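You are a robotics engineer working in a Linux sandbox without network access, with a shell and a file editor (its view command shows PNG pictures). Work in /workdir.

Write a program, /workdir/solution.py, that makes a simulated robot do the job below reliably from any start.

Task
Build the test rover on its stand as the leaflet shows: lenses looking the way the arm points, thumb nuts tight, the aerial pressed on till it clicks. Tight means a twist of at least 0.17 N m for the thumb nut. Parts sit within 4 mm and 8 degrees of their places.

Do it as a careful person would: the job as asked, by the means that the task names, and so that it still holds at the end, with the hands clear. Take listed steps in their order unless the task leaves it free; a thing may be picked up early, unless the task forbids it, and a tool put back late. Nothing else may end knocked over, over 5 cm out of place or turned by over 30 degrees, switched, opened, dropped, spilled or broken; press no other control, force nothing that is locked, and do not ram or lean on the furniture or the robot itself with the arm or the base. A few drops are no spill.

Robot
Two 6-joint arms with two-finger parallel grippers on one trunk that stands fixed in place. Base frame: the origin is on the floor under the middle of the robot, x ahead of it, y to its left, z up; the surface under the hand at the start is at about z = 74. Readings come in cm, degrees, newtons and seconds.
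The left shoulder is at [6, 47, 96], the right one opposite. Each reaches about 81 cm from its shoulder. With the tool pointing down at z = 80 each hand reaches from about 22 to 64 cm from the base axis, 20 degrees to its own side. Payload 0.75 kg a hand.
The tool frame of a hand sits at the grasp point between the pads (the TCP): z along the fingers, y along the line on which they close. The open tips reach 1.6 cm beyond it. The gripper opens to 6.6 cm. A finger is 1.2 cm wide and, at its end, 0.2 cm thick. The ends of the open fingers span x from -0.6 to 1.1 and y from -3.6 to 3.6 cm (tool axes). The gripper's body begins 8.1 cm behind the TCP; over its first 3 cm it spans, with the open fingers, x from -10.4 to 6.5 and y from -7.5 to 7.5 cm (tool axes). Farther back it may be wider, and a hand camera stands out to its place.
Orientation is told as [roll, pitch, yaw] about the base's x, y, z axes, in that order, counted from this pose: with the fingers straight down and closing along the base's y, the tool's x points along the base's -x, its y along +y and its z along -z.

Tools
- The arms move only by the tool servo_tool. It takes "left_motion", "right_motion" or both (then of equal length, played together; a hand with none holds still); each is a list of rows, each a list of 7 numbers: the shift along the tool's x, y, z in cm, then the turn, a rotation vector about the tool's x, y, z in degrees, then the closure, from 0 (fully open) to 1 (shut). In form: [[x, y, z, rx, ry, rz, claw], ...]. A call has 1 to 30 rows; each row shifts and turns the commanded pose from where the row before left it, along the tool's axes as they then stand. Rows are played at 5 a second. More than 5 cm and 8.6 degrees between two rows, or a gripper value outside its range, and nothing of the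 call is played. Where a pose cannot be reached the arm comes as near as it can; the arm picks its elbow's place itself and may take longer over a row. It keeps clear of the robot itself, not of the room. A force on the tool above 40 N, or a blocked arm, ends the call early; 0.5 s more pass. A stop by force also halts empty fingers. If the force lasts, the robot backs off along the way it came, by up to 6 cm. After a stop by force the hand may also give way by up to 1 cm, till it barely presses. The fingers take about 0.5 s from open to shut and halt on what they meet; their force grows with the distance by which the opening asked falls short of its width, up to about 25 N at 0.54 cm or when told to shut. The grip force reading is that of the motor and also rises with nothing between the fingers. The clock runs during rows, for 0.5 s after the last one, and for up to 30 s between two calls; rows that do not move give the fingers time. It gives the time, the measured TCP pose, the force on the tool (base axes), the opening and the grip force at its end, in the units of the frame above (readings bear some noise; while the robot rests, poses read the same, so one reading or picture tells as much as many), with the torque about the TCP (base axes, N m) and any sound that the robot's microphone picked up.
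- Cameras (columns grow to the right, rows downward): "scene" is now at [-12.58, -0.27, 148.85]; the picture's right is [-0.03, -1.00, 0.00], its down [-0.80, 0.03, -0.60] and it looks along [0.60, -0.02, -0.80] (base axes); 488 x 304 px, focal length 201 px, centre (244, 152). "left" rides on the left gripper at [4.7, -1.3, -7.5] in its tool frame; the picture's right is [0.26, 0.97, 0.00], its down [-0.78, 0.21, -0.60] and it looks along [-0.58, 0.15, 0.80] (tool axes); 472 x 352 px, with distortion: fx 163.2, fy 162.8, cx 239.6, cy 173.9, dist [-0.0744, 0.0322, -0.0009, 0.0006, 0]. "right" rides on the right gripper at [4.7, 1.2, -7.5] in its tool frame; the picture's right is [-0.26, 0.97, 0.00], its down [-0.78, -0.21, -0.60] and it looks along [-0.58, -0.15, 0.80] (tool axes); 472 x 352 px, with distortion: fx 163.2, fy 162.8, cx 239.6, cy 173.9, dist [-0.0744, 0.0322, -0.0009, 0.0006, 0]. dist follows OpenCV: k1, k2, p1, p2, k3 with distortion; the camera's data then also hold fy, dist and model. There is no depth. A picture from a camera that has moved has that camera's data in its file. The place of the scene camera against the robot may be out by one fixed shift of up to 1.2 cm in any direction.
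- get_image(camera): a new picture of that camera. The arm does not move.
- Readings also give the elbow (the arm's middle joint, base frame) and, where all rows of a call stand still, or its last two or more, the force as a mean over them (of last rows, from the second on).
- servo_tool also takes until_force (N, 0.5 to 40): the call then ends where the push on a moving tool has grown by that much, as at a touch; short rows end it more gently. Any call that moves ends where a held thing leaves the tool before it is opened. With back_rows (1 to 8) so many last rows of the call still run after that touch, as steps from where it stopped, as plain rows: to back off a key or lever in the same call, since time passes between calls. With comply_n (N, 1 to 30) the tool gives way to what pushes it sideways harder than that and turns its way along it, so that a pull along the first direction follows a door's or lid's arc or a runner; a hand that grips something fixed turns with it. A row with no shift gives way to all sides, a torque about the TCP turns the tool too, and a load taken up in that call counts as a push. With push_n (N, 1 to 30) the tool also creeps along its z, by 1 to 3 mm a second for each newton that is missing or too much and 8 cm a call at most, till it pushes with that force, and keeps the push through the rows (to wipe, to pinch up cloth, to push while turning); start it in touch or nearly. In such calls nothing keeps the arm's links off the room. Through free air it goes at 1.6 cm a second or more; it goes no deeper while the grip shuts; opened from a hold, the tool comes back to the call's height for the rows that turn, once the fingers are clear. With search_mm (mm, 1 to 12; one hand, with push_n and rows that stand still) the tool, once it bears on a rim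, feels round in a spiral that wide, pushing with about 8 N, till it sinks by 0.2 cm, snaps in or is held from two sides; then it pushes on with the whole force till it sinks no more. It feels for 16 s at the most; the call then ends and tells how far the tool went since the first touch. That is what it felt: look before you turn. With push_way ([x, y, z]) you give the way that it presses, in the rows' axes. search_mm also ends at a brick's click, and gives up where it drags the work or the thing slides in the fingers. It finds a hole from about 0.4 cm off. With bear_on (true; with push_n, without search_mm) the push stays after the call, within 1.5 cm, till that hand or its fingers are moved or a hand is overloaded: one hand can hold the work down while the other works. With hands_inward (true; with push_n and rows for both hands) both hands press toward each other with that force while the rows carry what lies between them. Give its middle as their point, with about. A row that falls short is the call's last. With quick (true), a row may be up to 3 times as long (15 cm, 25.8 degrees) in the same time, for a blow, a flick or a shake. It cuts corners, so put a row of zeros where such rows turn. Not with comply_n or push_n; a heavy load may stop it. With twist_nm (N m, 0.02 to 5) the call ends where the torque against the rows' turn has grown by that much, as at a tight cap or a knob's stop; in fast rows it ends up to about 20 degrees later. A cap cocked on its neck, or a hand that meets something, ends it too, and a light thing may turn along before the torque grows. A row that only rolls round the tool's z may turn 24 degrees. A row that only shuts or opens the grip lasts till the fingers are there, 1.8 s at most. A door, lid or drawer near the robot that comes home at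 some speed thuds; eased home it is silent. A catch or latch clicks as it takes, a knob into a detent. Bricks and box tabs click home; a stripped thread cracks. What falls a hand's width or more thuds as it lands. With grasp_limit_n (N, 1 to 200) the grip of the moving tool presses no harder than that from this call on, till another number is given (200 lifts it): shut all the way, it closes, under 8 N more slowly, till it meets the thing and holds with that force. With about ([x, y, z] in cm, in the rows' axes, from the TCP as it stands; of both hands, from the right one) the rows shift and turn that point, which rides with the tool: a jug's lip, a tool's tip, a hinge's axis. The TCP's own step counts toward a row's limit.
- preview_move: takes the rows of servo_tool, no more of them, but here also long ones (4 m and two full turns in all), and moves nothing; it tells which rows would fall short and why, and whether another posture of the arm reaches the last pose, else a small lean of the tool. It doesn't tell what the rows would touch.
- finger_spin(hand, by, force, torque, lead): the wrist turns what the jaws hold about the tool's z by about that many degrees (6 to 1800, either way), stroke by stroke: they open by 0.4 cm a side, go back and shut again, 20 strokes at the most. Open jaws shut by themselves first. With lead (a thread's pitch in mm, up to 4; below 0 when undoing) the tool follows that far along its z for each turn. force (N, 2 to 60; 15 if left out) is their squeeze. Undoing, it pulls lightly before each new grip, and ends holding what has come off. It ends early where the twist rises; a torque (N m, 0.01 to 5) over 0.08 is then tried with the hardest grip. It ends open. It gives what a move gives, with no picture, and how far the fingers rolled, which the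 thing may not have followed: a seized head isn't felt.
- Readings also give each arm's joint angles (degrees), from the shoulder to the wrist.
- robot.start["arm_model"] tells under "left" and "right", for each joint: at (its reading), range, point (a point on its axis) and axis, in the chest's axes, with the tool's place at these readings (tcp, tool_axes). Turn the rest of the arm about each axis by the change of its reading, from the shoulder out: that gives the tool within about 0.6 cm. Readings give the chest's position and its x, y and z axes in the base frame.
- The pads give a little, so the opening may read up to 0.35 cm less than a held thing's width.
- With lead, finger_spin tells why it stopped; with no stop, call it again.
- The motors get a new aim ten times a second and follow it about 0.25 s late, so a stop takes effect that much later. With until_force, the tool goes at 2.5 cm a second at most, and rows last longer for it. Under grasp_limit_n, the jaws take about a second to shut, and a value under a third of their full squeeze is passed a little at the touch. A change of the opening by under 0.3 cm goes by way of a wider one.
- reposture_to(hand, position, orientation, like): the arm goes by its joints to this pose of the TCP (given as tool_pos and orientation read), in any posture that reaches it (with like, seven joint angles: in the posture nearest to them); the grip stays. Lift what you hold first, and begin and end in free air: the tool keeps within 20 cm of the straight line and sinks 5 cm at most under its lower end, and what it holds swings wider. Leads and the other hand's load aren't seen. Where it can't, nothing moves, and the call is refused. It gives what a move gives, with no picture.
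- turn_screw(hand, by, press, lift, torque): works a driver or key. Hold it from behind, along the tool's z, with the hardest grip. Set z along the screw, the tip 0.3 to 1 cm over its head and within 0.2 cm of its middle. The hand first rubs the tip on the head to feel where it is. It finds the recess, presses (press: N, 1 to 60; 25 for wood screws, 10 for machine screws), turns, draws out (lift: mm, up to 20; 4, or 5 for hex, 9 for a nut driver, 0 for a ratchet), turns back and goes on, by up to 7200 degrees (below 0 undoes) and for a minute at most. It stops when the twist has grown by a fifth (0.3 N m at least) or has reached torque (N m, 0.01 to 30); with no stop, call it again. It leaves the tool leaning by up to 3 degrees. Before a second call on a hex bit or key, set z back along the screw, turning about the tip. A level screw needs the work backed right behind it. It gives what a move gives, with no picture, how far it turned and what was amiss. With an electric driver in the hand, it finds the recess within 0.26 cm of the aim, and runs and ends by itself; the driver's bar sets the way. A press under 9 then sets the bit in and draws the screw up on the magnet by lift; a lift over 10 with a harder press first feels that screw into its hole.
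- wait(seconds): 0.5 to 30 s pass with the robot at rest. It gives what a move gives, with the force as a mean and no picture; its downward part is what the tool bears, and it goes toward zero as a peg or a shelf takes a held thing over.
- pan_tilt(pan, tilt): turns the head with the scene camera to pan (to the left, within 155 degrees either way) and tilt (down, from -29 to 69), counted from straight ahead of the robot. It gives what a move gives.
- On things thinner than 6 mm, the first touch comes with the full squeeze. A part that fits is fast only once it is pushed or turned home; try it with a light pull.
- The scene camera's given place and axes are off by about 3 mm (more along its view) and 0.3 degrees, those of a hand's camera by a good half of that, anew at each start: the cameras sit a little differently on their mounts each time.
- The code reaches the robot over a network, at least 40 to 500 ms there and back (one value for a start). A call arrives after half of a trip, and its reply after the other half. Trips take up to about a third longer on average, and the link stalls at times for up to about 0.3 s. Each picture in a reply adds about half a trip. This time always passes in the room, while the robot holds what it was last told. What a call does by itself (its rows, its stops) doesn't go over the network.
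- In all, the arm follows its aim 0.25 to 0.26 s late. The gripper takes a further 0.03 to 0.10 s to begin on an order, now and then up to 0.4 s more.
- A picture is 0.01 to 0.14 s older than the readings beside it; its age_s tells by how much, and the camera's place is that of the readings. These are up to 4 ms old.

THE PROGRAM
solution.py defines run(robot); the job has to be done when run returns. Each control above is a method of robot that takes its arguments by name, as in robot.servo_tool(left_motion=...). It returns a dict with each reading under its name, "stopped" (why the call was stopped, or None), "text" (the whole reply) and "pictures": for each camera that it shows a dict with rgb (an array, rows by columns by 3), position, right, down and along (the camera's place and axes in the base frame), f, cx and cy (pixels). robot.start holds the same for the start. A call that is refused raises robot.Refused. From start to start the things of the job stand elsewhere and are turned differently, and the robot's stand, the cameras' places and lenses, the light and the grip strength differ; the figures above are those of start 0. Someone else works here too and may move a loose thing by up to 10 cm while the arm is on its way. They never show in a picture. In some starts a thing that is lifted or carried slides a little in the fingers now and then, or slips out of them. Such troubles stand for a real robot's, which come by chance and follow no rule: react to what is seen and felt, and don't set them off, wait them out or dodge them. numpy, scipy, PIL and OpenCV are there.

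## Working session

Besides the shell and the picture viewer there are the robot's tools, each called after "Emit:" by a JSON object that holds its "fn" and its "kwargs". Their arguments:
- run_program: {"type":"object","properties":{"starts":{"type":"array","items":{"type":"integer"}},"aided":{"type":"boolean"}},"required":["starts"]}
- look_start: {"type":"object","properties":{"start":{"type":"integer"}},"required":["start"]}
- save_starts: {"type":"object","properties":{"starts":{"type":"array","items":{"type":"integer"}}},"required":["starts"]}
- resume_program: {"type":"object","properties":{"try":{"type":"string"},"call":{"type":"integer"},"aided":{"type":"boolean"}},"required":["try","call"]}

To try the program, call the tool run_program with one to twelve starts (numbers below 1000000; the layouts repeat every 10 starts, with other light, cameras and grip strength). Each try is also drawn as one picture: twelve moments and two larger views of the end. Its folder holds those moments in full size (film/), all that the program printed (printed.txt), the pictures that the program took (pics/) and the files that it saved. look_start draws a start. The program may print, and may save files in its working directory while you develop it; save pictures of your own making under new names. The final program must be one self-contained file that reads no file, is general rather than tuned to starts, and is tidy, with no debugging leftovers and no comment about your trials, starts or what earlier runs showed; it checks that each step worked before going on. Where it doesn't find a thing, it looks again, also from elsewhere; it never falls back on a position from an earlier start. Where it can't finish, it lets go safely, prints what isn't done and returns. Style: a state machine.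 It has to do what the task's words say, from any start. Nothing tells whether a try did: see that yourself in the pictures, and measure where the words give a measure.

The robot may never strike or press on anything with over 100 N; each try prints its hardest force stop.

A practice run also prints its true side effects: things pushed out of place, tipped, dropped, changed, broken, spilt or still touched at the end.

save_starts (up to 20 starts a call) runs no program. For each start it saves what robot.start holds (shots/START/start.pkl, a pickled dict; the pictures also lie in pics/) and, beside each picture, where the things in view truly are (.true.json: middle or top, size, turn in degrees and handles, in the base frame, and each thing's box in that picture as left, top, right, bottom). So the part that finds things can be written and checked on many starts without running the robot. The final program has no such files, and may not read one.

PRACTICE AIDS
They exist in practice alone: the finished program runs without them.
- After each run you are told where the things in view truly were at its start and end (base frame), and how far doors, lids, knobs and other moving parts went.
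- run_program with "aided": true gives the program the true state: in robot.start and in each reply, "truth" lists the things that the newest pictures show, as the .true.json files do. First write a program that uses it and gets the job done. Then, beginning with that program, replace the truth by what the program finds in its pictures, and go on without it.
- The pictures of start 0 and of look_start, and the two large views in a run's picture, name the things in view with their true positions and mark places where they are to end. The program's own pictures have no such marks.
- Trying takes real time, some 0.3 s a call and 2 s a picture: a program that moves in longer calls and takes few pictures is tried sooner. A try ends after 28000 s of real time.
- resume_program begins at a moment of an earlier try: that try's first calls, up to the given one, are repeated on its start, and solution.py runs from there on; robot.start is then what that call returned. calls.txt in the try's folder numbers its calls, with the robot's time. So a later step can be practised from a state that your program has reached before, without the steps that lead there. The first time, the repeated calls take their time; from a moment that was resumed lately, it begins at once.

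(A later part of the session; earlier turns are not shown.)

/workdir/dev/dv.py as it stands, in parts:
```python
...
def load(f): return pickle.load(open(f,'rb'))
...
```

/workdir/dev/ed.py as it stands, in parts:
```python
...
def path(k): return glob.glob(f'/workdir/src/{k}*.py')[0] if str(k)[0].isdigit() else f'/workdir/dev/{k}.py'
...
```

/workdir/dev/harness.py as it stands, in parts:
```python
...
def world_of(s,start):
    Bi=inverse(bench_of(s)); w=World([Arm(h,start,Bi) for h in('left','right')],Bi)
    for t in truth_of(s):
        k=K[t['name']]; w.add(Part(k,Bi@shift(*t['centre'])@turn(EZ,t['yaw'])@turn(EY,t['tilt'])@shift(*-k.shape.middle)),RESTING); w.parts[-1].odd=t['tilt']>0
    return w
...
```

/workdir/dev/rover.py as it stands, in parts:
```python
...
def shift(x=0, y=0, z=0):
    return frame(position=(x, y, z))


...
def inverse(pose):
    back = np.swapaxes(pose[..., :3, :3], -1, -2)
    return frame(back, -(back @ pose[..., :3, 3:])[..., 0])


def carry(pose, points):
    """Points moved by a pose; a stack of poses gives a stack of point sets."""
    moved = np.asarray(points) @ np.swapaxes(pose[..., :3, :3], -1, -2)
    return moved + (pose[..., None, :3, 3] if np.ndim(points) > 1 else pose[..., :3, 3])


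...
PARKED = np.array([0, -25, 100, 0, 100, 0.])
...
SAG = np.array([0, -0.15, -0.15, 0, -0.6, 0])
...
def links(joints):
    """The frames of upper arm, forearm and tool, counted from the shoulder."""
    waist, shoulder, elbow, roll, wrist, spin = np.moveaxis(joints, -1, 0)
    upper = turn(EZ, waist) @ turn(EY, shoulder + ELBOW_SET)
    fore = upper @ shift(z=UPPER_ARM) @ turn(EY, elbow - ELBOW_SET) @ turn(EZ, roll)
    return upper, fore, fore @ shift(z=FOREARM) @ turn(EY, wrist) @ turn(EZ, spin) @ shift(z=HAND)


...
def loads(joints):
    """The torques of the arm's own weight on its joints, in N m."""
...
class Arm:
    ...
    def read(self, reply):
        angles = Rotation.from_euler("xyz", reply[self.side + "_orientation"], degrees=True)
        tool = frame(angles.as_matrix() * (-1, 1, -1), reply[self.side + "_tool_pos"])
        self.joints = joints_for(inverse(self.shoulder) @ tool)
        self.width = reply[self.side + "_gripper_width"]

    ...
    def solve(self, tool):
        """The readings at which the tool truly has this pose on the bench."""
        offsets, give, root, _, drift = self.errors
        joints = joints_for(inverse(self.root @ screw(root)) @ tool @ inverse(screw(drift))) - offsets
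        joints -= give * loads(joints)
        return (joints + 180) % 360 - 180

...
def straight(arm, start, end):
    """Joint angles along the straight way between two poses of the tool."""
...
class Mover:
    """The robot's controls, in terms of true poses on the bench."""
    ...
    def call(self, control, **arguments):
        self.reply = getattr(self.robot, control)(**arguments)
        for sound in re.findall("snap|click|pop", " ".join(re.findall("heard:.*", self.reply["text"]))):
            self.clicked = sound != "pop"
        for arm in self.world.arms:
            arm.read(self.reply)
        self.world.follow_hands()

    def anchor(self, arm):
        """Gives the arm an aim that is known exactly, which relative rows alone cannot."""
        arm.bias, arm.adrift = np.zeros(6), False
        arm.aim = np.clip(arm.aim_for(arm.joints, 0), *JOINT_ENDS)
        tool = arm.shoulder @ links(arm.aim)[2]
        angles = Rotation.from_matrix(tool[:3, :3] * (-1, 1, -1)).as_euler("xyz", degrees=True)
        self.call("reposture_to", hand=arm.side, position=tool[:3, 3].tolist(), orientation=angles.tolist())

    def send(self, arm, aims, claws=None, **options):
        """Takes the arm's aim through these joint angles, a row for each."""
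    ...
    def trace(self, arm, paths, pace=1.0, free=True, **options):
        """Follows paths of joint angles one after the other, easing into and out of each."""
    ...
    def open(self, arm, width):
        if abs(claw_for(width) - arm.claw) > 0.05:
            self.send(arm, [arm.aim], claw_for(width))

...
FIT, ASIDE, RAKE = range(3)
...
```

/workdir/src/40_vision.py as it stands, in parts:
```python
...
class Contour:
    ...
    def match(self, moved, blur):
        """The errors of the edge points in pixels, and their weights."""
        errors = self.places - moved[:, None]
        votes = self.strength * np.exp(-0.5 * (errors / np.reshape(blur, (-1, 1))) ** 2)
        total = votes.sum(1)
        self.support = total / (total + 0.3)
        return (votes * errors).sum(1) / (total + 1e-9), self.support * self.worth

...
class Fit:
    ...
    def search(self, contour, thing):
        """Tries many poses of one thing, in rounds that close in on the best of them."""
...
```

```bash
cd /workdir; cat src/30_models.py; sed -n 1,40p dev/see.py | cut -c1-220
```

```text
# ---------------------------------------------------------------- models of the bench and the parts

MAT_HEIGHT = 75
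MAT_SPAN = np.array([(-22, -46.5), (12, 45.5)])
TABLE_SPAN = np.array([(-29, -53), (24, 56)])
STAND_AT = (-0.44, -0.48)
SIDES = (-1, 1)


def table_model():
    return (box(TABLE, (-26.5, 60), 60, (-4, -1)) + box(BROWN, *MAT_SPAN.T, (-1, -0.1))
            + box(MAT, *MAT_SPAN.T, (-0.1, 0)))


def stand_model():
    top = 4.46
    guide = (box(YELLOW, 0.85, (0, 0.33), (top - 0.33, top + 0.46))
             + put(shift(0, 0, top + 0.35) @ turn(EX, -23.04), box(YELLOW, 0.95, (0, 0.10), (0, 0.79))))
    solids = box(YELLOW, 4.46, 10.95, (0, 1.05)) + box(YELLOW, 5.50, 9.21, (top - 0.27, top))
    for half_turn, side in itertools.product((0, 180), (-1, 1)):
        solids += put(turn(EZ, half_turn) @ shift(side * 3.20, 10.14),
                      guide + box(YELLOW, 0.83, (-1, 0), (top - 0.30, top)))
        solids += put(turn(EZ, half_turn + 90) @ shift(side * 3.88, 5.13), guide)
    for side in (-1, 1):
        solids += at(0, side * 6.01, rod(METAL, 1.21, (1, top - 1 / 10)))
    return at(*STAND_AT, solids)


def rack_model():
    top = 8.12
    solids = box(BLACK, 1.58, 9.95, (5.99, top))
    for side in (-1, 1):
        solids += at(0, side * 3.98, box(BLACK, 1.15, 1.16, (0, 7)))
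        solids += at(side * 4.68, 0, box(BLACK, 1.10, 9.46, (0, 0.41)))
    return at(4, 32, solids)


def holders_model():
    solids = (at(-17, 16, walls(BLACK, 0.93, 0.93, 0.33, (0, 1.52)))
              + at(-16.98, 8.02, box(BLACK, 0.40, 0.41, (0, 0.96)))
              + at(-16.99, -0.98, rod(BLACK, 0.79, (0, 1.17)))
              + at(-16.98, -13.99, walls(BLACK, 0.84, 0.84, 0.30, (0, 3.13))))
    slot = at(-5.28, 0, walls(BLACK, 0.64, 1.51, 0.30, (0, 1.63)))
    return solids + at(0, -49 / 2, slot) + at(0, -39, slot)


def chassis_model():
    rim, floor = 4.47, 0.42
    solids = walls(WHITE, 10, 5, 0.34, (0.1, rim)) + box(WHITE, 9.8, 4.8, (0, floor))
    solids += at(-4, 0, walls(BLUE, 3.45, 2.15, 0.3, (floor, 1.12)))
    solids += at(3.8, 0, walls(GREEN, 2.95, 2.45, 0.3, (floor, 1.12)))
    solids += at(10.53, 0, walls(ORANGE, 0.82, 0.83, 0.3, (1.8, 3.87)))
    for side in SIDES:
        solids += at(side * 8.6, 0, rod(METAL, 0.49, (floor, 4.44)) + rod(METAL, 0.28, (4, 6.27)))
        for place in (-7.8, 0, 7.8):
            solids += at(place, side * 5.53, walls(METAL, 0.83, 0.83, 0.31, (1.8, 3.87)))
    return solids


def leg_model():
    hub = shift(0, 0, -4.82) @ turn(EX, 90)
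    return (box(METAL, 0.49, 0.49, (-1.99, 0)) + box(METAL, 0.71, (-7 / 2, 0.44), (0, 0.46))
            + at(0, -3.90, rod(GOLD, 1.07, (-0.82, 1.87))) + box(METAL, 0.61, (-2.23, -1.85), (-5.36, 0))
            + put(hub, rod(BLACK, 2.91, (2.54, 5.24)) + rod(METAL, 0.37, (2, 3))))


def battery_model():
    return box(BLUE, 3.09, 1.78, (0, 2.96)) + box(BLACK, 1.2, 1.8, (0.2, 2.98))


def computer_model():
    solids = box(GREEN, 2.58, 2.08, (0, 2.31))
    for fin in range(-7, 8, 2):
        solids += at(fin * 0.31, 0, box(GREEN, 0.13, 1.9, (2, 2.94)))
    return solids


def arm_model():
    return (box(ORANGE, 0.48, 0.48, (-1.91, 0)) + box(ORANGE, 0.7, (-2, 0.43), (0, 0.53))
            + at(0, -2.11, rod(ORANGE, 0.89, (-0.59, 2.24))) + box(ORANGE, 0.45, (-6, -2), (0.82, 1.75))
            + at(0, -6.01, rod(BLACK, 0.87, (-0.52, 2.11)) + rod(METAL, 0.18, (-2.5, 0))))


def deck_model():
    top = 0.38
    solids = (box(METAL, 10, 6.3, (0, top)) + box(GOLD, 1.34, 1.14, (top, 2.52))
              + at(-4.5, 3.02, rod(WHITE, 0.78, (top, 1.72)) + rod(BLACK, 0.44, (top, 1.74)))
              + at(-4.5, -3.4, rod(RED, 0.38, (top, 1.16)))
              + at(5, -3, walls(WHITE, 0.94, 0.94, 0.3, (top, 1.98))))
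    for side in SIDES:
        solids += at(0, side * 5, walls(BLUE, 1.52, 0.62, 0.3, (top, 1.76)))
        solids += at(side * 8.6, 0, rod(BLACK, 0.35, (0.1, top + 0.01)))
    return solids


def nut_model():
    return (rod(BLACK, 1.22, (0.6, 1.78)) + rod(SLATE, 1.21, (1.7, 1.79)) + rod(BLACK, 0.8, (0, 0.6))
            + rod(BLACK, 0.3, (1, 1.8)))


def wing_model():
    top = 1 / 2
    solids = (at(0, 0.36, box(WHITE, 1.17, 3 / 10, (-3 / 2, 0))) + box(WHITE, 3 / 2, 1, (0, 3 / 2))
              + at(0, -4, box(NAVY, 6, 3, (0.26, top - 1 / 50)) + box(WHITE, 5.83, 2.82, (top - 1 / 50, top))))
    for x, y in itertools.product(range(-5, 6, 2), (-2, 0, 2)):
        solids += at(x * 0.95, y * 0.92 - 4, box(NAVY, 0.88, 0.85, (top - 1 / 100, top + 1 / 1000)))
    return solids


def mast_model():
    return (box(WHITE, 0.59, 0.59, (0, 1.7)) + rod(WHITE, 0.92, (1.7, 1.98)) + rod(WHITE, 0.7, (1.7, 10))
            + rod(GOLD, 0.9, (9.8, 10.4)) + box(METAL, 0.41, 0.41, (10, 11.25)) + box(METAL, 0.3, 0.3, (11, 11.6)))


def whip_model():
    return rod(RED, 0.76, (0, 2.05)) + rod(RED, 0.76, (2.05, 2.65), 0.25) + rod(RED, 0.2, (1, 7.95))


def dish_model():
    return (rod(METAL, 0.38, (0, 2)) + rod(GOLD, 0.67, (1.5, 3.9))
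            + rod(GOLD, 0.82, (3.66, 4.62), 2.47) + rod(METAL, 0.29, (4.5, 4.7)))


def head_model():
    solids = box(WHITE, 1.39, 2.68, (1.33, 3.3)) + walls(WHITE, 0.86, 0.86, 0.35, (0, 1.5))
    for side in SIDES:
        solids += put(shift(0, side * 1.7, 2.37) @ turn(EY, 90), rod(BLACK, 0.73, (1, 2.19)))
    return solids


def keep_out(base):
    """The room that the basket, the leaflet and the robot's own platform take."""
    return (box(UNKNOWN, (13, 45), (8, 60), (-1, 10.5))
            + put(shift(18, 0, -1) @ turn(EY, 26), box(UNKNOWN, (0, 20), (-45, 5), (0, 32)))
            + put(base, box(UNKNOWN, (-10, 18), 60, (70, 85.3))))
# see.py run ids... [c=half] [d=0] [S=scale] [n=cols] [N=size] [at=x,y,z] [top=rows]
from dv import *
KINDS={k.name:k for k in vars(rover).copy().values() if isinstance(k,Kind)}
def rundir(r): return r if '/' in r else sorted(glob.glob('/workdir/runs/*start'+r[1:]) if r[0]=='s' else glob.glob('/workdir/runs/'+r+'*'))[-1]
W=World([])
def pic(run,i):
    d=load('%s/p%03d.pkl'%(run,i)); v=View(d['pic'],d['pose']); v.d=d
    if 'past' in d: v.open=np.unpackbits(d['past']).reshape(v.open.shape)
    v.hide_fingers(d.get('mount',inverse(d['tool'])@d['pose']),d['width'])
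    return v,[Part(KINDS[p[0]],p[1]) for p in d['parts']]
if __name__=='__main__':
    o=dict(a.split('=') for a in sys.argv if '=' in a); a=[a for a in sys.argv[1:] if '=' not in a]; run=rundir(a[0]); ims=[]
    for i in a[1:]:
        if ':' in i: r,i=i.split(':'); run=rundir(r)
        v,parts=pic(run,int(i)); f=v.d['focus']; crop=None
        if 'c' in o: crop=(eval(o['at']) if 'at' in o else carry(parts[f].pose,eval(o['lp'])) if 'lp' in o else parts[f].centre,float(o['c']),int(o.get('N',400)))
        S=float(o.get('S',1.5)) if not crop else min(8,crop[2]/(2*crop[1]*v.focal/abs(v.project(np.array(crop[0],float))[1])))
        im=overlay(v,W.fixed+parts,S=S,crop=crop,dots=o.get('d')!='0')
        if not crop: im=im[:int(S*int(o.get('top',260)))].copy()
        ims.append(lab(im,i))
    sheet(ims,min(len(ims),int(o.get('n',4 if 'c' in o else 2))))
```

```bash
cd /workdir/dev; ./py see.py 028_start101 67 68 69 85 S=1.6 top=300; ./py - <<'EOF'
import pickle
d=pickle.load(open('/workdir/runs/028_start101/p068.pkl','rb'))
print([t for t in d['truth'] if t['name'] in('wheel leg',)][:1]); print([t for t in d['truth'] if t['name'] in('rover chassis',)][:1])
EOF
```

```text
[{'name': 'wheel leg', 'centre': [47.4, -4.9, 83.9], 'size': [6.0, 5.8, 9.7], 'yaw': -89.0, 'tilt': 1, 'foot_top_z': [79.0, 88.8]}]
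[{'name': 'rover chassis', 'centre': [55.5, 2.5, 82.6], 'size': [21.4, 12.7, 6.3], 'yaw': -90.0, 'tilt': 0, 'foot_top_z': [79.5, 85.8]}]
```

View /workdir/tmp/a.png

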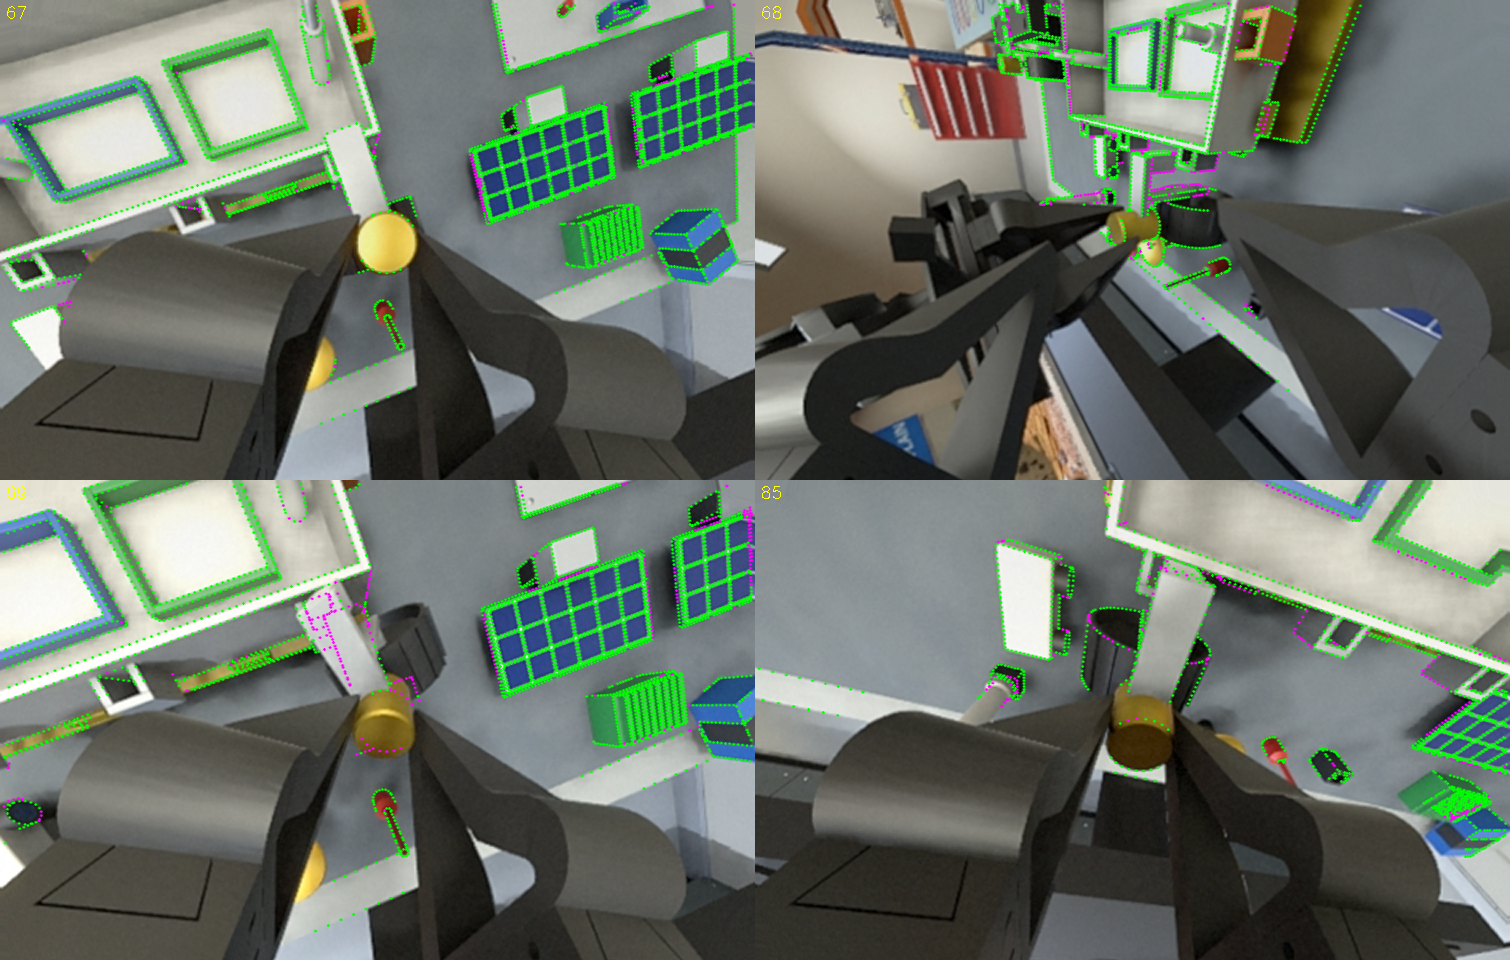

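```bash
cd /workdir/dev; cat ck.py | head -20; cat > ins.py <<'EOF'
# ins.py name run... : insertion attempts
from harness import *
import re
def num(s): return np.array([float(x) for x in s.split()])
for run in sys.argv[2:]:
    d=sorted(glob.glob('/workdir/runs/%s*start%s'%tuple(run.split('s'))))[-1]; L=open(d+'/printed.txt').read().split('\n'); cur=None; pic=None
    for i,l in enumerate(L):
        m=re.match(r'\[(\d+) .*?\] +(.*)',l)
        if not m: continue
        n,t=m.groups()
        if re.match('[A-Z_]{3,} ',t) and not t.startswith(('TEXT','STOP')): cur=t
        if t.startswith('look') and 'moved' in t: pic=int(t.split()[1])
        if t.startswith('settle') and cur and re.match('(FIT|SET_DOWN) .*'+sys.argv[1],cur):
            side=t.split()[1]
            for k in range(pic,pic-6,-1):
                p=pickle.load(open(d+'/p%03d.pkl'%k,'rb'))
                if p['side'][0]==side: break
            P=p['parts'][p['focus']][1]; g=inverse(P)@p['tool']; R=P[:3,:3]
            def e(l):
                v=num((re.search(r'seat\[(.*?)\]',l) or re.search(r'err \[(.*?)\]',l)).group(1)); return np.r_[(R.T@v[3:]*10).round(1)]
            rest=[x for x in L[i+1:i+12]]; k=next(j for j,x in enumerate(rest) if 'look' in x or j==10)
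            res='PIVOT' if any('in_hand True' in x for x in rest[:k+2]) else 'ok' if not any('slide' in x and 'seat' in x and num(re.search(r'seat\[(.*?)\]',x).group(1))[5]>3 for x in rest[:k+3]) else 'back'
            print(run[4:],n,cur[:3],side,'line %2.0f'%np.degrees(np.arccos(abs(g[1,1]))),'z',g[:3,2].round(1),'at',carry(g,(.3,0,.7)).round(1),e(l),e(rest[0]),'W'*sum('wiggle' in x for x in rest[:k]),res)
EOF
./py ins.py leg 028s101 028s103 028s107 | sed -E 's/ +/ /g; s/\[ /[/g; s/ \]/]/g; s/([ [-])0\.([0-9])/\1.\2/g' | awk '!($1==101 && (($2>400 && $2<940)||($2>1130 && $2<1270)))'
```

```text
from see import *
import harness as H
def ck(r,n):
    f=sorted(f for f in glob.glob(rundir(r)+'/ck_%04d_%s*'%(n if isinstance(n,tuple) else (n,''))))[-1]; return H.restore(f)[0]
def near(b,arm,q=None,width=None,k=3):
    c,r=arm.balls(arm.joints if q is None else q,width or arm.width); T=arm.frames(arm.joints if q is None else q)[1]; out=[]
    for o in b.world.obstacles():
        g=clearance([o],c[:,None],r[:,None],9); i=g.argmin(); out.append((round(float(g[i]),2),o.name,carry(inverse(T),c[i]).round(1).tolist(),carry(inverse(o.pose),c[i]).round(1).tolist()))
    return sorted(out)[:k]
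101 162 FIT l line 59 z [-.4 -.7 -.6] at [-0. -3.9 1.3] [.5 -.1 24.3] [-.2 .4 13.3] ok
101 197 FIT l line 57 z [.3 .4 -.9] at [-0. -3.9 1.6] [.7 -.2 26.7] [1.7 -.3 19.4] W PIVOT
101 211 SET l line 51 z [-.1 -.1 -1.] at [.1 -3.8 1.7] [-.1 .7 2.] [-.5 -.2 4.] WW PIVOT
101 227 SET l line 51 z [-.2 -.2 -1.] at [.3 -3.6 1.6] [-.7 -.2 .9] [-.7 -.2 1.] ok
101 252 SET l line 90 z [-0. -.1 -1.] at [0. -4.1 .5] [-.6 0. 2.] [1.6 -.2 4.5] W PIVOT
101 267 SET l line 90 z [-0. -.5 -.9] at [.1 -3.8 .4] [.1 .1 .8] [-.2 .2 .4] ok
101 297 SET l line 77 z [0. -.1 -1.] at [.1 -4.1 .5] [.4 -.4 -.4] [-.4 -.2 1.3] ok
101 324 FIT l line 77 z [.1 .5 -.9] at [.2 -3.4 .8] [1.1 -1.4 23.8] [1.6 -.1 19.2] W back
101 335 FIT l line 77 z [.1 .4 -.9] at [.2 -3.3 .7] [.5 -.2 21.3] [-.2 .3 15.8] ok
101 359 SET l line 89 z [0. -.6 -.8] at [-0. -4.1 1.2] [-.6 -.2 -1.1] [.3 .5 .2] ok
101 384 SET l line 89 z [0. -.6 -.8] at [-0. -4.1 1.1] [-.4 .2 .8] [.1 -.1 -1.2] ok
101 940 SET l line 88 z [0. -.6 -.8] at [-0. -4.2 1.2] [-.1 .1 0.] [-0. -.9 1.9] ok
101 967 SET l line 90 z [0. -.6 -.8] at [-0. -4. 1.3] [1.2 -.3 .4] [1.2 -1.7 4.6] WW PIVOT
101 987 SET l line 81 z [-.1 -.8 -.6] at [-.1 -3.9 1.3] [.9 -0. -.7] [-.8 .1 .9] ok
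101 1034 FIT l line 72 z [0. -.1 -1.] at [-0. -3.9 .3] [.7 .2 25.1] [.5 .5 14.7] ok
101 1059 FIT l line 75 z [-.1 .4 -.9] at [-.1 -3.6 .7] [.3 -.2 24.6] [-.3 -.2 14.] ok
101 1104 SET l line 89 z [.1 -.6 -.8] at [-0. -4. 1.2] [.4 .3 -.5] [.9 .1 -.5] ok
101 1130 SET l line 89 z [0. -.6 -.8] at [-0. -4. 1.3] [-.1 .5 -.5] [0. .1 .1] ok
101 1281 SET l line 86 z [.1 -.6 -.8] at [-0. -4.1 1.2] [.7 -0. 0.] [.8 -0. -.7] ok
101 1305 FIT l line 74 z [-.2 -.6 -.8] at [-.1 -4.4 .8] [.1 -.3 26.6] [-0. -.5 14.4] ok
103 208 SET r line 84 z [-0. -0. -1.] at [-.1 -4.4 .1] [-.9 -.4 .9] [-.9 -0. 5.5] W PIVOT
103 228 SET r line 82 z [-0. -.3 -1.] at [-.1 -4.4 .1] [.9 2. -.2] [-.2 -.1 2.4] PIVOT
103 240 SET r line 83 z [-.1 -.8 -.6] at [-0. -4.1 .7] [.7 2.5 1.2] [2.8 6.1 -.5] ok
103 271 FIT l line 89 z [0. .8 -.6] at [-0. -3.5 .7] [.9 .7 24.3] [.4 -.4 17.5] W PIVOT
103 290 SET l line 88 z [-0. .5 -.9] at [-0. -3.5 .7] [-.6 -.3 -.2] [.4 0. 2.2] ok
103 318 FIT r line 72 z [-.1 .4 -.9] at [-0. -3.6 .4] [-.3 .9 26.1] [.3 -.1 13.9] ok
103 366 FIT l line 78 z [0. .1 -1.] at [-0. -3.9 1.2] [-1.5 -1.6 20.6] [-.9 -.2 15.2] ok
103 390 FIT l line 85 z [.1 -.6 -.8] at [0. -4. .7] [.5 -.1 25.9] [.3 1. 13.] ok
103 420 FIT l line 76 z [0. -.3 -1.] at [.1 -4. .7] [.3 -.1 26.5] [-.2 -0. 11.8] ok
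103 457 FIT r line 84 z [.1 -.8 -.6] at [-.1 -3.3 1.4] [-.5 -.2 24.3] [.7 -.3 16.4] ok
107 142 SET l line 45 z [.6 .6 -.6] at [-.3 -4.2 1.2] [.4 .7 .8] [-.3 .1 -.5] ok
107 174 FIT r line 75 z [-.1 -.5 -.9] at [-.1 -4.3 .5] [-.7 .9 20.1] [1.3 -2.3 24.1] W back
107 200 FIT r line 76 z [-.1 -.5 -.8] at [-0. -4.3 .5] [-1.4 1.7 21.1] [2.1 -1.6 20.1] W back
107 211 FIT r line 76 z [-.1 -.6 -.8] at [-0. -4.3 .5] [.2 .5 24.8] [-.2 .1 15.7] ok
107 252 FIT r line 1 z [-.7 0. -.7] at [1.7 -3.9 -4.4] [-1. .3 25.4] [-1.3 1.8 23.8] W back
107 262 FIT r line 1 z [-.7 -0. -.7] at [1.7 -3.9 -4.4] [-.6 -.2 23.4] [-.7 .1 19.8] W back
107 275 FIT r line 1 z [-.7 -0. -.7] at [1.7 -3.9 -4.4] [-.4 .3 27.] [-.7 .3 19.4] W back
107 288 FIT r line 1 z [-.7 -0. -.7] at [1.7 -3.9 -4.4] [-.6 1. 24.7] [-1. -0. 19.4] W back
107 298 FIT r line 2 z [-.7 -0. -.7] at [1.7 -3.9 -4.4] [.2 -.6 25.2] [.7 .4 13.7] ok
107 346 SET l line 76 z [.2 .7 -.7] at [.1 -3.6 .7] [.5 -.4 -.1] [.3 .1 1.1] ok
107 377 FIT r line 75 z [-.1 -.3 -1.] at [-.1 -4.2 .4] [-.7 -1.4 27.9] [-1.3 1.6 7.7] PIVOT
107 462 FIT r line 75 z [.2 -.6 -.8] at [.2 -4.4 .8] [-.2 3.4 22.8] [2. -1.8 19.2] W back
107 475 FIT r line 76 z [.1 -.6 -.8] at [.1 -4.2 .8] [.5 -1.8 25.8] [-.7 .4 11.8] W back
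107 489 FIT r line 75 z [.1 -.7 -.7] at [.2 -4.4 1.3] [.7 1.8 25.] [.6 .2 21.3] W back
107 505 FIT r line 76 z [.1 -.7 -.7] at [.2 -4.4 1.2] [-.3 -.2 29.3] [.7 -0. 15.5] PIVOT
107 521 FIT r line 76 z [.1 -.8 -.6] at [.2 -4.4 1.3] [1.4 1.1 24.4] [1.5 .2 19.7] WW back
107 559 SET l line 4 z [.5 -.1 .9] at [-1.1 -3.9 -7.2] [0. .7 1.] [-5.1 -1.7 .3] ok
107 595 FIT l line 45 z [.6 .6 -.5] at [-.2 -4.1 1.3] [-1.7 -.3 23.8] [-.4 .4 13.1] ok
107 621 FIT l line 75 z [.2 .8 -.6] at [.1 -3.4 .7] [-.7 -.9 25.] [.2 -.1 16.2] ok
```

```bash
cd /workdir/dev; cat > l2 <<'EOF'
#!/bin/bash
cd /workdir/dev; ./lg $1 $2 $3 200 | grep -vE "${4:-travel|PLAN|CHOOSE|RECOVER}" | sed -E 's/est-true/e/; s/ cam / c/; s/ M\[[^]]*\]//; s/ (left|right) / \1 /; s/moved /m/; s/ yaw / y/; s/ tilt / t/' | cut -c1-140
EOF
chmod +x l2; ./l2 028s101 343 380 "travel|look|slide|PLAN|settle|press"; for a in "101 1376 1386" "103 179 190" "103 345 353" "103 585 592" "103 810 819" "107 178 187"; do echo == $a; ./l2 028s$a "PLAN|in_hand False"; done
```

```text
343 SEATED? wheel leg [.2 -1.4 -.5 .02 -.06 -.07]
343 CHOOSE wheel leg (7.8, -5.53)
343 route 2.9 (0.1s) [('left', 2.15, 'SEAT', 'tilt 38')]
343 PICK wheel leg (-7.8, 5.53)
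351 route 8.3 (0.3s) [('left', 2.09, 'REST', 'tilt 37'), ('left', 2.15, 'SEAT', 'tilt 38')]
351 SET_DOWN wheel leg (-7.8, 5.53)
367 route 2.8 (0.1s) [('left', 2.15, 'SEAT', 'tilt 38')]
367 PICK wheel leg (-7.8, 5.53)
375 route 8.3 (0.4s) [('left', 2.11, 'REST', 'tilt 37'), ('left', 2.15, 'SEAT', 'tilt 38')]
375 SET_DOWN wheel leg (-7.8, 5.53)
== 101 1376 1386
1376 look 442 right .86 c.1 .04 .86/65 m[7.4 .3 .6 .04 .02 .03] e [.02 .03 .11] y91/-90 t8/9
1377 slide r err [-1.6 4.1 -1. -1.51 -1.24 -1.22] F[9 6 7] 
1378 look 443 right .86 c.1 .06 .65/51 m[-.8 -.5 -.3 -.05 -.03 -0.] e [.11 .02 .01] y89/-91 t4/5
1379 travel left [-37 44 66 -30 44 -136] dq [-.52 .37 -.01 .59 .24 -.19]
1381 look 444 left .86 c.1 .10 .76/55 m[-.7 .3 .1 -.05 .08 -.01] e [.09 -.02 .01] y89/-91 t5/5
1382 travel left [0 -25 100 0 100 -137] dq [.43 -.33 .15 -.4 -.42 .47]
1383 slide r err [-3. 3.4 .4 -1.37 -1.34 -.18] F[-6 -6 7] 
1386 TROUBLE something is in the way in ['fit', 'lower', 'settle']
1386 RECOVER computer (3.8, 0)
== 103 179 190
179 look 62 right .88 c.3 .13 .58/33 m[-1. .2 -.1 -.09 -.07 .13] e [.11 .25 .06] y89/96 t1/3
179 in_hand True [-1.5 -5.6 3.9 .21 .11 -.23] [.53 .6 .32 .4 .29]
180 look 63 right .88 c.1 .03 .73/51 m[-0. -.1 .7 .07 -.03 0.] e [.5 .15 -.39] y94/96 t5/3
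181 slide r err [-.3 .6 -0. -.18 -.12 -.36] F[-1 -1 0] seat[-.3 .6 -0. -.16 -.11 3.18]
182 look 64 right .83 c.2 .02 .63/45 m[1.4 -.4 1.5 .04 .08 -.09] e [.6 .28 -.49] y91/91 t1/8
183 travel left [-26 56 53 -77 59 -153] dq [-.4 1.06 -1.31 1.11 -.03 -1.01]
185 look 65 left .79 c.3 .03 .41/98 m[-.5 .5 .1 -.1 -.07 .21] e [.3 .16 -.26] y91/91 t1/8
186 travel left [0 -25 100 0 100 -154] dq [-.42 -1.01 1.58 -.89 .06 .23]
187 slide r err [-3.1 1.7 -1.9 .24 -2.16 -2.19] F[12 1 9] 
190 TROUBLE something is in the way in ['fit', 'lower', 'settle']
190 RECOVER wheel leg (7.8, 5.53)
== 103 345 353
345 look 114 left .86 c.2 .04 .91/73 m[.1 -1.5 -.6 .14 .02 -.28] e [.15 .01 .11] y-91/-91 t1/2
346 travel right [33 41 62 41 72 -123] dq [-.85 .96 -1.23 -.51 .7 -1.24]
348 look 115 right .86 c.2 .12 .81/79 m[-0. -.2 -.1 -.06 -.06 -.07] e [.23 .02 .07] y-91/-91 t1/2
349 travel right [0 -25 100 0 100 -124] dq [-.23 -.7 .09 .45 .03 .61]
350 slide l err [-.1 -.1 -.2 -.04 -.06 .41] F[-7 10 -2] seat[-.1 -.1 -.2 -.05 -.08 2.87]
353 TROUBLE something is in the way in ['fit', 'lower', 'settle']
353 RECOVER wheel leg (0, -5.53)
== 103 585 592
585 travel right [41 52 38 16 74 128] dq [.26 -1.06 2.05 -.11 -1.24 .01]
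586 look 191 right .87 c.1 .11 .94/180 m[.1 .1 -0. .08 .01 .07] e [.15 .04 .09] y-91/-91 t0/1
587 slide r err [.2 -.4 0. .13 .24 .26] F[-2 -1 0] seat[.2 -.4 0. .12 .24 3.67]
588 look 192 right .87 c.1 .05 .93/177 m[-0. -.1 -0. -.02 -.01 -.04] e [.12 .06 0.] y-91/-91 t1/1
589 slide r err [-.2 .2 .1 -.1 -.14 -.79] F[5 4 -6] seat[-.2 .2 .1 -.1 -.14 1.56]
592 TROUBLE something is in the way in ['fit', 'lower', 'settle']
592 RECOVER deck (0, 0)
== 103 810 819
810 look 257 right .92 c.2 .08 .86/28 m[-.1 .1 -.1 -.05 -.05 -.06] 
811 slide r err [.1 -.1 .4 -.16 .11 .24] F[0 -1 2] seat[.1 -.1 0. -.16 .11 2.64]
812 look 258 right .91 c.1 .02 .83/28 m[.1 .1 -.1 -.01 -0. .02] 
813 travel left [-27 34 77 -54 64 -143] dq [-.25 1.33 -1.03 .26 -.18 .22]
814 look 259 left .91 c.1 .03 .84/29 m[-0. -.6 .3 .02 .04 -.12] 
815 travel left [0 -25 100 0 100 -142] dq [.19 -.78 .66 -.34 -.05 -.18]
816 slide r err [.2 .1 -0. -.22 .06 -.1] F[-1 -1 2] seat[.2 .1 -0. -.22 .06 1.25]
819 TROUBLE something is in the way in ['fit', 'lower', 'settle']
819 RECOVER red aerial (-4.5, -3.4)
== 107 178 187
178 look 57 right .88 c.1 .15 .86/38 m[-0. .7 -.2 -.2 -.05 -.06] e [-.01 .02 .01] y89/89 t0/1
179 slide r err [0. -.4 .1 .15 -0. .24] F[14 9 -2] seat[0. -.4 .1 .14 -.01 3.72]
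180 look 58 right .88 c.1 .03 .95/38 m[-0. -.1 .1 .02 -.02 -.01] e [-.03 -.01 -.01] y90/90 t1/0
181 travel left [-34 59 48 -85 37 -121] dq [-.85 .62 .55 -.14 .12 .01]
182 look 59 left .86 c.1 .06 .77/82 m[.2 -.3 0. .15 .06 .05] e [-.08 -.01 -.02] y90/90 t1/0
183 travel left [0 -25 100 0 100 -120] dq [-.15 -.51 -.39 .71 -.46 -.87]
184 slide r err [.3 -.2 -.4 .12 -.05 .75] F[0 1 1] seat[.3 -.2 -.4 .11 -.04 3.19]
187 TROUBLE something is in the way in ['fit', 'lower', 'settle']
187 RECOVER wheel leg (0, 5.53)
```

```bash
cd /workdir/dev; cat > fr2.py <<'EOF'
from harness import *
def data(run,side):
    L=pickle.load(open('/workdir/runs/%s/moves.pkl'%run,'rb')); R=[]
    for m in L:
        if m['side']!=side or m['by']!='travel': continue
        A=np.vstack([m['a0'],m['aims']]); R.append((m['q'],A[-1]-m['q'],A[-1]-A[max(0,len(A)-3)],A[-1]-A[-2]))
    return [np.array(x) for x in zip(*R)]
if __name__=='__main__':
  for run in sys.argv[1:]:
    for side in('left','right'):
        q,e,ch,c1=data(run,side); ld=loads(q); out=[]
        for j in range(6):
            ok=abs(ch[:,j])>1.0; s=np.sign(ch[ok,j]); l=ld[ok,j]
            X=np.c_[s,l,s*0+1] if j in(1,2,3,4) else np.c_[s,s*0+1]
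            c=np.linalg.lstsq(X,e[ok,j],rcond=None)[0]; out.append('%s±%.2f'%(' '.join('%.2f'%x for x in c),(X@c-e[ok,j]).std()))
        print(run[-3:],side[0],len(q),' | '.join(out).replace('0.','.'))
EOF
./py fr2.py 027_start0 027_start4 028_start101 028_start102 028_start103 028_start107
```

```text
Traceback (most recent call last):
  File "/workdir/dev/fr2.py", line 11, in <module>
    q,e,ch,c1=data(run,side); ld=loads(q); out=[]
    ^^^^^^^^^
ValueError: not enough values to unpack (expected 4, got 0)
```

```bash
cd /workdir/dev; ./py - <<'EOF'
import pickle,collections
L=pickle.load(open('/workdir/runs/028_start103/moves.pkl','rb')); print(collections.Counter(m['by'] for m in L))
EOF
sed -i "s/m\['by'\]!='travel'/m['by']!='trace' or abs(m['aims'][-1]-m['a0']).max()<20/" fr2.py; ./py fr2.py 027_start0 027_start4 028_start101 028_start102 028_start103 028_start107
```

```text
Counter({'trace': 565, 'open': 53, 'press': 26, 'wiggle': 26, 'take': 24, 'release': 22})
rt0 l 24 .11 -.08±.26 | .18 .05 -.74±.25 | .70 .39 -1.82±.56 | .19 -1.06 .10±.16 | .15 -.58 -.08±.30 | .32 .09±.31
rt0 r 103 .22 .11±.20 | .76 -.12 -.11±.98 | .71 -.52 .82±1.44 | .22 -.67 .00±.22 | .17 .06 -.02±.41 | 7.26 7.03±36.16
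rt4 l 9 .32 .12±.16 | .11 .07 -.76±.24 | .96 .90 -4.19±.28 | .30 -.21 -.08±.15 | -.04 -.96 .22±.21 | .48 .10±.17
rt4 r 119 .22 .04±.15 | .70 -.17 .07±.21 | .50 -.10 -.18±.52 | .22 -.97 .02±.16 | .23 -.79 -.08±.29 | 9.33 8.97±4.66
101 l 119 .21 .02±.18 | .72 -.22 .07±.47 | .54 -.17 .44±.72 | .18 -1.02 -.01±.33 | .23 -.57 -.07±.35 | .49 -.03±.41
101 r 171 .28 -.22±.21 | .31 -.09 -.26±.28 | .47 -.25 .11±.47 | .19 -.54 .19±.35 | .19 -.55 .13±.30 | .27 -.08±.40
102 l 132 .28 .13±.28 | .82 -.22 -.01±.36 | .45 .37 -1.28±.56 | .21 -1.08 -.07±.34 | .21 -.76 -.11±.32 | .46 .08±.47
102 r 132 .34 -.11±.29 | .79 -.29 -.17±.80 | .10 .45 -.57±1.43 | .29 -1.08 -.00±.44 | .21 -.63 -.29±.63 | .40 -.05±.85
103 l 73 .24 .27±.33 | .60 -.21 .28±.35 | .42 .25 -1.31±.64 | .12 -1.05 .11±.34 | .10 -.87 .01±.37 | .32 -.00±.34
103 r 119 .21 -.16±.28 | .75 -.23 .64±1.27 | -.02 1.21 -5.07±3.87 | .15 -.62 .10±.29 | .20 -.94 .42±.53 | .34 -.15±.54
107 l 78 .22 .08±.19 | .60 -.18 .34±.47 | .60 .21 -1.50±.48 | .13 -.53 -.01±.47 | .17 -.46 .03±.27 | .45 -.04±.55
107 r 61 .36 -.17±.28 | .59 -.17 -.07±.39 | .49 -.52 1.47±.68 | .12 -.77 .06±.15 | .17 -.36 -.07±.34 | .42 -.14±.29
```

```bash
cd /workdir/dev; cat > t4.py <<'EOF'
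from harness import *
for run,a,b in (('028_start103',585,592),('028_start107',178,187),('028_start103',811,819)):
    L=pickle.load(open('/workdir/runs/%s/moves.pkl'%run,'rb'))
    for m in L:
        if a<=m['n']<=b and m['side']=='right':
            A=np.vstack([m['a0'],m['aims']]); print(m['n'],len(A)-1,'q',m['q'].round(1),'dq',(m['q']-m['q0']).round(1),'last',(A[-1]-A[max(0,len(A)-3)]).round(1),'lean',(A[-1]-m['q']-SAG*loads(m['q'])).round(1))
EOF
./py t4.py | sed -E 's/ +/ /g; s/\[ /[/g; s/ \]/]/g; s/([ [-])0\.([0-9])/\1.\2/g'
```

```text
585 18 q [40.8 51.3 39.6 16.2 73. 127.9] dq [36.2 9.9 -40.9 -7.6 14.7 48.2] last [0. 3.5 1.1 0. 0. 0.] lean [-.4 1. -2.3 .5 2.2 .2]
587 3 q [40.8 53.1 38.7 16.2 72.2 127.4] dq [-.1 1.4 -.3 0. -1.2 -.6] last [-.3 1. .7 .2 -1.2 -.7] lean [-.5 .6 -1. .8 1.2 -.4]
589 4 q [40.5 53.2 42.3 16.8 69.6 126.] dq [-.3 -.2 4.3 .7 -2.9 -1.4] last [-.1 .1 1.4 .3 -.9 -.4] lean [-.4 -.5 -2.4 .7 2.1 .1]
590 7 q [40.5 53.3 40.4 16.6 70.8 126.6] dq [0. 0. -1.9 -.2 1.2 .6] last [-0. .6 2.3 .4 -1.9 -1.] lean [-0. .2 -1.7 .7 1.3 0.]
591 6 q [40.5 53.1 41.9 16.8 69.6 126.5] dq [0. -.1 1.6 .1 -1.2 -.1] last [-.1 .8 1.8 .4 -1.9 -.9] lean [-0. .4 -2.7 .5 2.2 0.]
592 7 q [40.5 52.8 39.8 16.9 70.9 126.4] dq [-0. -.3 -2.2 .1 1.2 -.2] last [-0. .6 2.1 .4 -1.9 -.8] lean [-0. .7 -1.2 .3 1.2 .2]
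179 3 q [33.9 57.8 34.8 -23.5 66.1 -125.6] dq [.1 -.8 4.6 -1.3 -3.8 1.6] last [.1 -.6 3.8 -.9 -2.9 1.3] lean [0. -1.5 .5 -.2 -0. .3]
184 4 q [33.9 58. 35.4 -23.3 66. -125.] dq [0. .4 .5 .2 -.2 .5] last [0. .3 .8 0. -.5 .3] lean [.1 0. 1.5 -.2 -.9 .5]
185 5 q [33.9 58. 38. -23.5 64.1 -124.9] dq [-0. 0. 2.6 -.2 -1.9 .1] last [-.2 1.1 1.9 -.5 -1.9 1.5] lean [-0. 0. 0. -.2 .1 .5]
186 7 q [33.9 57.8 36.7 -23.3 65.2 -124.9] dq [-.1 -.2 -1.3 .2 1.2 0.] last [-.1 .7 2.2 -.4 -1.8 .9] lean [0. .2 -.2 -.4 -.1 .6]
187 6 q [33.9 57.9 36.1 -23.7 64.9 -124.4] dq [0. 0. -.7 -.4 -.3 .5] last [-.1 .7 2.1 -.4 -1.7 1.2] lean [-0. .4 .2 -.2 .1 .1]
811 3 q [48.3 51.1 44.1 9.4 63.2 149.1] dq [.3 -.2 3.4 .9 -3.1 -1.4] last [.2 .3 2.5 .7 -2.5 -.9] lean [.2 .3 .9 .2 -.5 -.1]
816 3 q [48.1 51.6 45.6 10. 61.6 149.3] dq [-.2 .3 1.6 .6 -1.7 .1] last [-.3 .8 .5 .3 -.7 .2] lean [-.3 .9 -.1 0. .3 .4]
817 7 q [48.1 52.8 42.9 9.6 63.2 149.3] dq [-0. 1.1 -2.7 -.3 1.7 .1] last [.1 .7 1.9 .4 -1.8 -.6] lean [-.1 0. 1.5 .1 -.7 -.2]
818 6 q [48.1 51.5 46.2 9.4 61.2 149.5] dq [0. -1.2 3.3 -.2 -2. .1] last [.1 1.5 1.5 .3 -1.8 -.7] lean [-.1 .4 -.1 .4 .4 -.4]
819 7 q [48.2 51.8 43.6 10.1 63.2 148.8] dq [0. .3 -2.7 .7 2. -.6] last [0. .6 2.2 .2 -1.9 -.5] lean [-.1 .4 .9 0. -.5 0.]
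```

```bash
cd /workdir/dev; cat > t4.py <<'EOF'
from harness import *
for run,side in (('028_start103','right'),('028_start102','right'),('028_start101','left')):
    L=pickle.load(open('/workdir/runs/%s/moves.pkl'%run,'rb')); last=-99
    for m in L:
        if m['side']==side and abs(m['q']-PARKED)[:5].max()<4 and len(m['aims'])>5 and m['n']>last+len(L)/6:
            last=m['n']; A=np.vstack([m['a0'],m['aims']]); print(m['n'],np.sign(A[-1]-A[-3]).astype(int),(A[-1]-m['q']-SAG*loads(m['q'])).round(1))
EOF
./py t4.py | sed -E 's/ +/ /g; s/\[ /[/g; s/ \]/]/g; s/([ [-])0\.([0-9])/\1.\2/g'; sed -n '589,592p' /workdir/runs/028_start103/calls.txt | cut -c1-700
```

```text
83 [-1 -1 -1 1 1 0] [-.4 -.9 -.2 .1 .4 -.1]
249 [-1 -1 1 -1 1 0] [-1.1 .5 -.5 0. .5 -.9]
389 [-1 -1 1 -1 1 0] [-1. .7 -1.6 -.2 1.6 -.7]
621 [-1 -1 1 -1 1 0] [.2 .6 -1.3 -.3 1.3 -0.]
769 [-1 -1 1 1 1 0] [-0. -.5 .2 .3 .4 .5]
897 [-1 -1 1 -1 1 0] [.3 -.3 .2 -.2 .4 .5]
1055 [-1 -1 1 -1 1 0] [-.8 -.1 .2 -0. .1 -.4]
82 [-1 -1 1 -1 1 0] [-.2 -.6 .8 -.2 -.1 .1]
356 [-1 -1 -1 -1 1 0] [-.3 -1.5 -.1 -.3 .8 -.1]
538 [-1 -1 1 -1 1 0] [-.7 -1.4 .7 -.2 .9 -.4]
740 [-1 -1 1 -1 1 0] [-.7 -1.5 1. -.2 .7 -.2]
877 [-1 -1 1 -1 1 0] [-.6 -1.4 .8 -.4 .5 -.4]
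1033 [-1 -1 1 -1 1 0] [-.9 -2. 1.1 -.5 .9 -.5]
1314 [1 -1 1 -1 1 0] [.2 -.6 .5 -.2 .4 .3]
1543 [1 -1 1 1 1 0] [-.3 -.5 .4 .3 .3 -.3]
1983 [1 -1 1 1 1 0] [.6 -1.6 1.3 .2 .4 .4]
589 1001.4 s servo_tool
590 1003.4 s servo_tool
591 1005.1 s servo_tool
592 1007.1 s servo_tool
```

```bash
cat > /workdir/solution.py <<'EOF'
import sys; sys.path.insert(0,'/workdir/dev')
from harness import *
def run(robot):
    w=world_of(103,robot.start); m=Mover(robot,w); a=w.arms[1]
    def rep(t):
        J=np.array(m.reply['right_joint angles']); A=links(a.aim-SAG*loads(a.joints))[2]; Q=links(a.joints)[2]
        print('%-7s %.1f'%(t,m.reply['time']),'q',a.joints.round(2),'lean',(a.aim-a.joints-SAG*loads(a.joints)).round(2),'xyz',(Q-A)[:3,3],'J',abs(J-a.joints).max().round(2))
    def go(q,pace=1): m.trace(a,[np.linspace(a.joints,q,20)],pace,False)
    m.anchor(a); rep('anchor'); P=PARKED+0; Q=np.array([41,40,42,16,72,127.])
    for i in range(3):
        go(P); rep('park'); go(Q); rep('out')
    print(robot.preview_move(right_motion=[[0,0,0,0,0,0,0]])['text'][:300])
    T=shift(z=-2)@a.tool; U=shift(z=1.5)@T
    for pace in(0.2,0.2,0.24,0.24,0.2,0.1,0.1):
        m.trace(a,[straight(a,a.tool,U),straight(a,U,T)],pace,False); rep('s%.2f/%d'%(pace,len(LOG[-1]['aims'])))
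        if pace!=.2: m.call('wait',seconds=1); rep(' wait')
    for i in range(4):
        m.send(a,[a.aim+a.solve(shift(z=-.2)@a.tool)-a.solve(a.tool)]); rep('down')
    for j in(3,4,5):
        for d in(.5,.1,.1,-.2,-.2,-.2,-.2,-.2):
            q=a.joints; m.send(a,[a.aim+d*np.eye(6)[j]]); print(j,d,(a.joints-q)[j].round(2),end=' | ')
        print()
    print(m.reply['text'][:200])
EOF
```

```text
(no output)
```

Emit:
{"fn": "run_program", "kwargs": {"starts": [103], "aided": true}}

```text
start 103: the program crashed; ended at 1 s after 1 calls; force stops 0; side effects: none; picture: runs/029_start103/film.png
truly, at the start (base frame, cm): rover chassis middle [37.0, 30.0, 78.1], turned -90.0 degrees; wheel leg middle [49.7, 41.4, 79.8], turned 169.0 degrees; wheel leg middle [51.8, 30.7, 80.4], turned -90.0 degrees; wheel leg middle [48.0, 14.5, 77.4], turned -100.0 degrees; wheel leg middle [58.2, 38.7, 80.4], turned 90.0 degrees; wheel leg middle [58.2, 30.7, 80.4], turned 90.0 degrees; wheel leg middle [58.2, 22.7, 80.4], turned 90.0 degrees; rover battery middle [31.3, -43.4, 76.5], turned 147.0 degrees; rover computer middle [39.8, -12.0, 76.5], turned -129.0 degrees; rover deck middle [55.5, -35.3, 76.3], turned -90.0 degrees; solar wing middle [42.3, -25.8, 76.7], turned -90.0 degrees; solar wing middle [42.3, -40.3, 76.7], turned -90.0 degrees; camera mast middle [34.0, 14.7, 80.8], turned -90.0 degrees; camera head middle [38.5, 1.8, 76.7], turned 54.0 degrees; dish aerial middle [39.3, 14.6, 77.3], turned -13.0 degrees; coring arm middle [30.1, -13.3, 75.9], turned -46.0 degrees
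truly, at the end (base frame, cm): rover chassis middle [37.0, 30.0, 78.1], turned -90.0 degrees; wheel leg middle [49.7, 41.4, 79.8], turned 169.0 degrees; wheel leg middle [51.8, 30.7, 80.4], turned -90.0 degrees; wheel leg middle [48.0, 14.5, 77.4], turned -100.0 degrees; wheel leg middle [58.2, 38.7, 80.4], turned 90.0 degrees; wheel leg middle [58.2, 30.7, 80.4], turned 90.0 degrees; wheel leg middle [58.2, 22.7, 80.4], turned 90.0 degrees; rover battery middle [31.3, -43.4, 76.5], turned 147.0 degrees; rover computer middle [39.8, -12.0, 76.5], turned -129.0 degrees; rover deck middle [55.5, -35.3, 76.3], turned -90.0 degrees; solar wing middle [42.3, -25.8, 76.7], turned -90.0 degrees; solar wing middle [42.3, -40.3, 76.7], turned -90.0 degrees; camera mast middle [34.0, 14.7, 80.8], turned -90.0 degrees; camera head middle [38.5, 1.8, 76.7], turned 54.0 degrees; dish aerial middle [39.3, 14.6, 77.3], turned -13.0 degrees; coring arm middle [30.1, -13.3, 75.9], turned -46.0 degrees
Traceback (most recent call last):
  File "solution.py", line 9, in run
    m.anchor(a); rep('anchor'); P=PARKED+0; Q=np.array([41,40,42,16,72,127.])
                 ~~~^^^^^^^^^^
  File "solution.py", line 7, in rep
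    print('%-7s %.1f'%(t,m.reply['time']),'q',a.joints.round(2),'lean',(a.aim-a.joints-SAG*loads(a.joints)).round(2),'xyz',(Q-A)[:3,3],'J',abs(J-a.joints).max().round(2))
                                                                                                                                               ~^~~~~~~~~
ValueError: operands could not be broadcast together with shapes (7,) (6,)
```

```bash
cd /workdir; sed -i "s/J=np.array(m.reply\['right_joint angles'\])/J=np.delete(m.reply['right_joint angles'],2)/" solution.py
```

```text
(no output)
```

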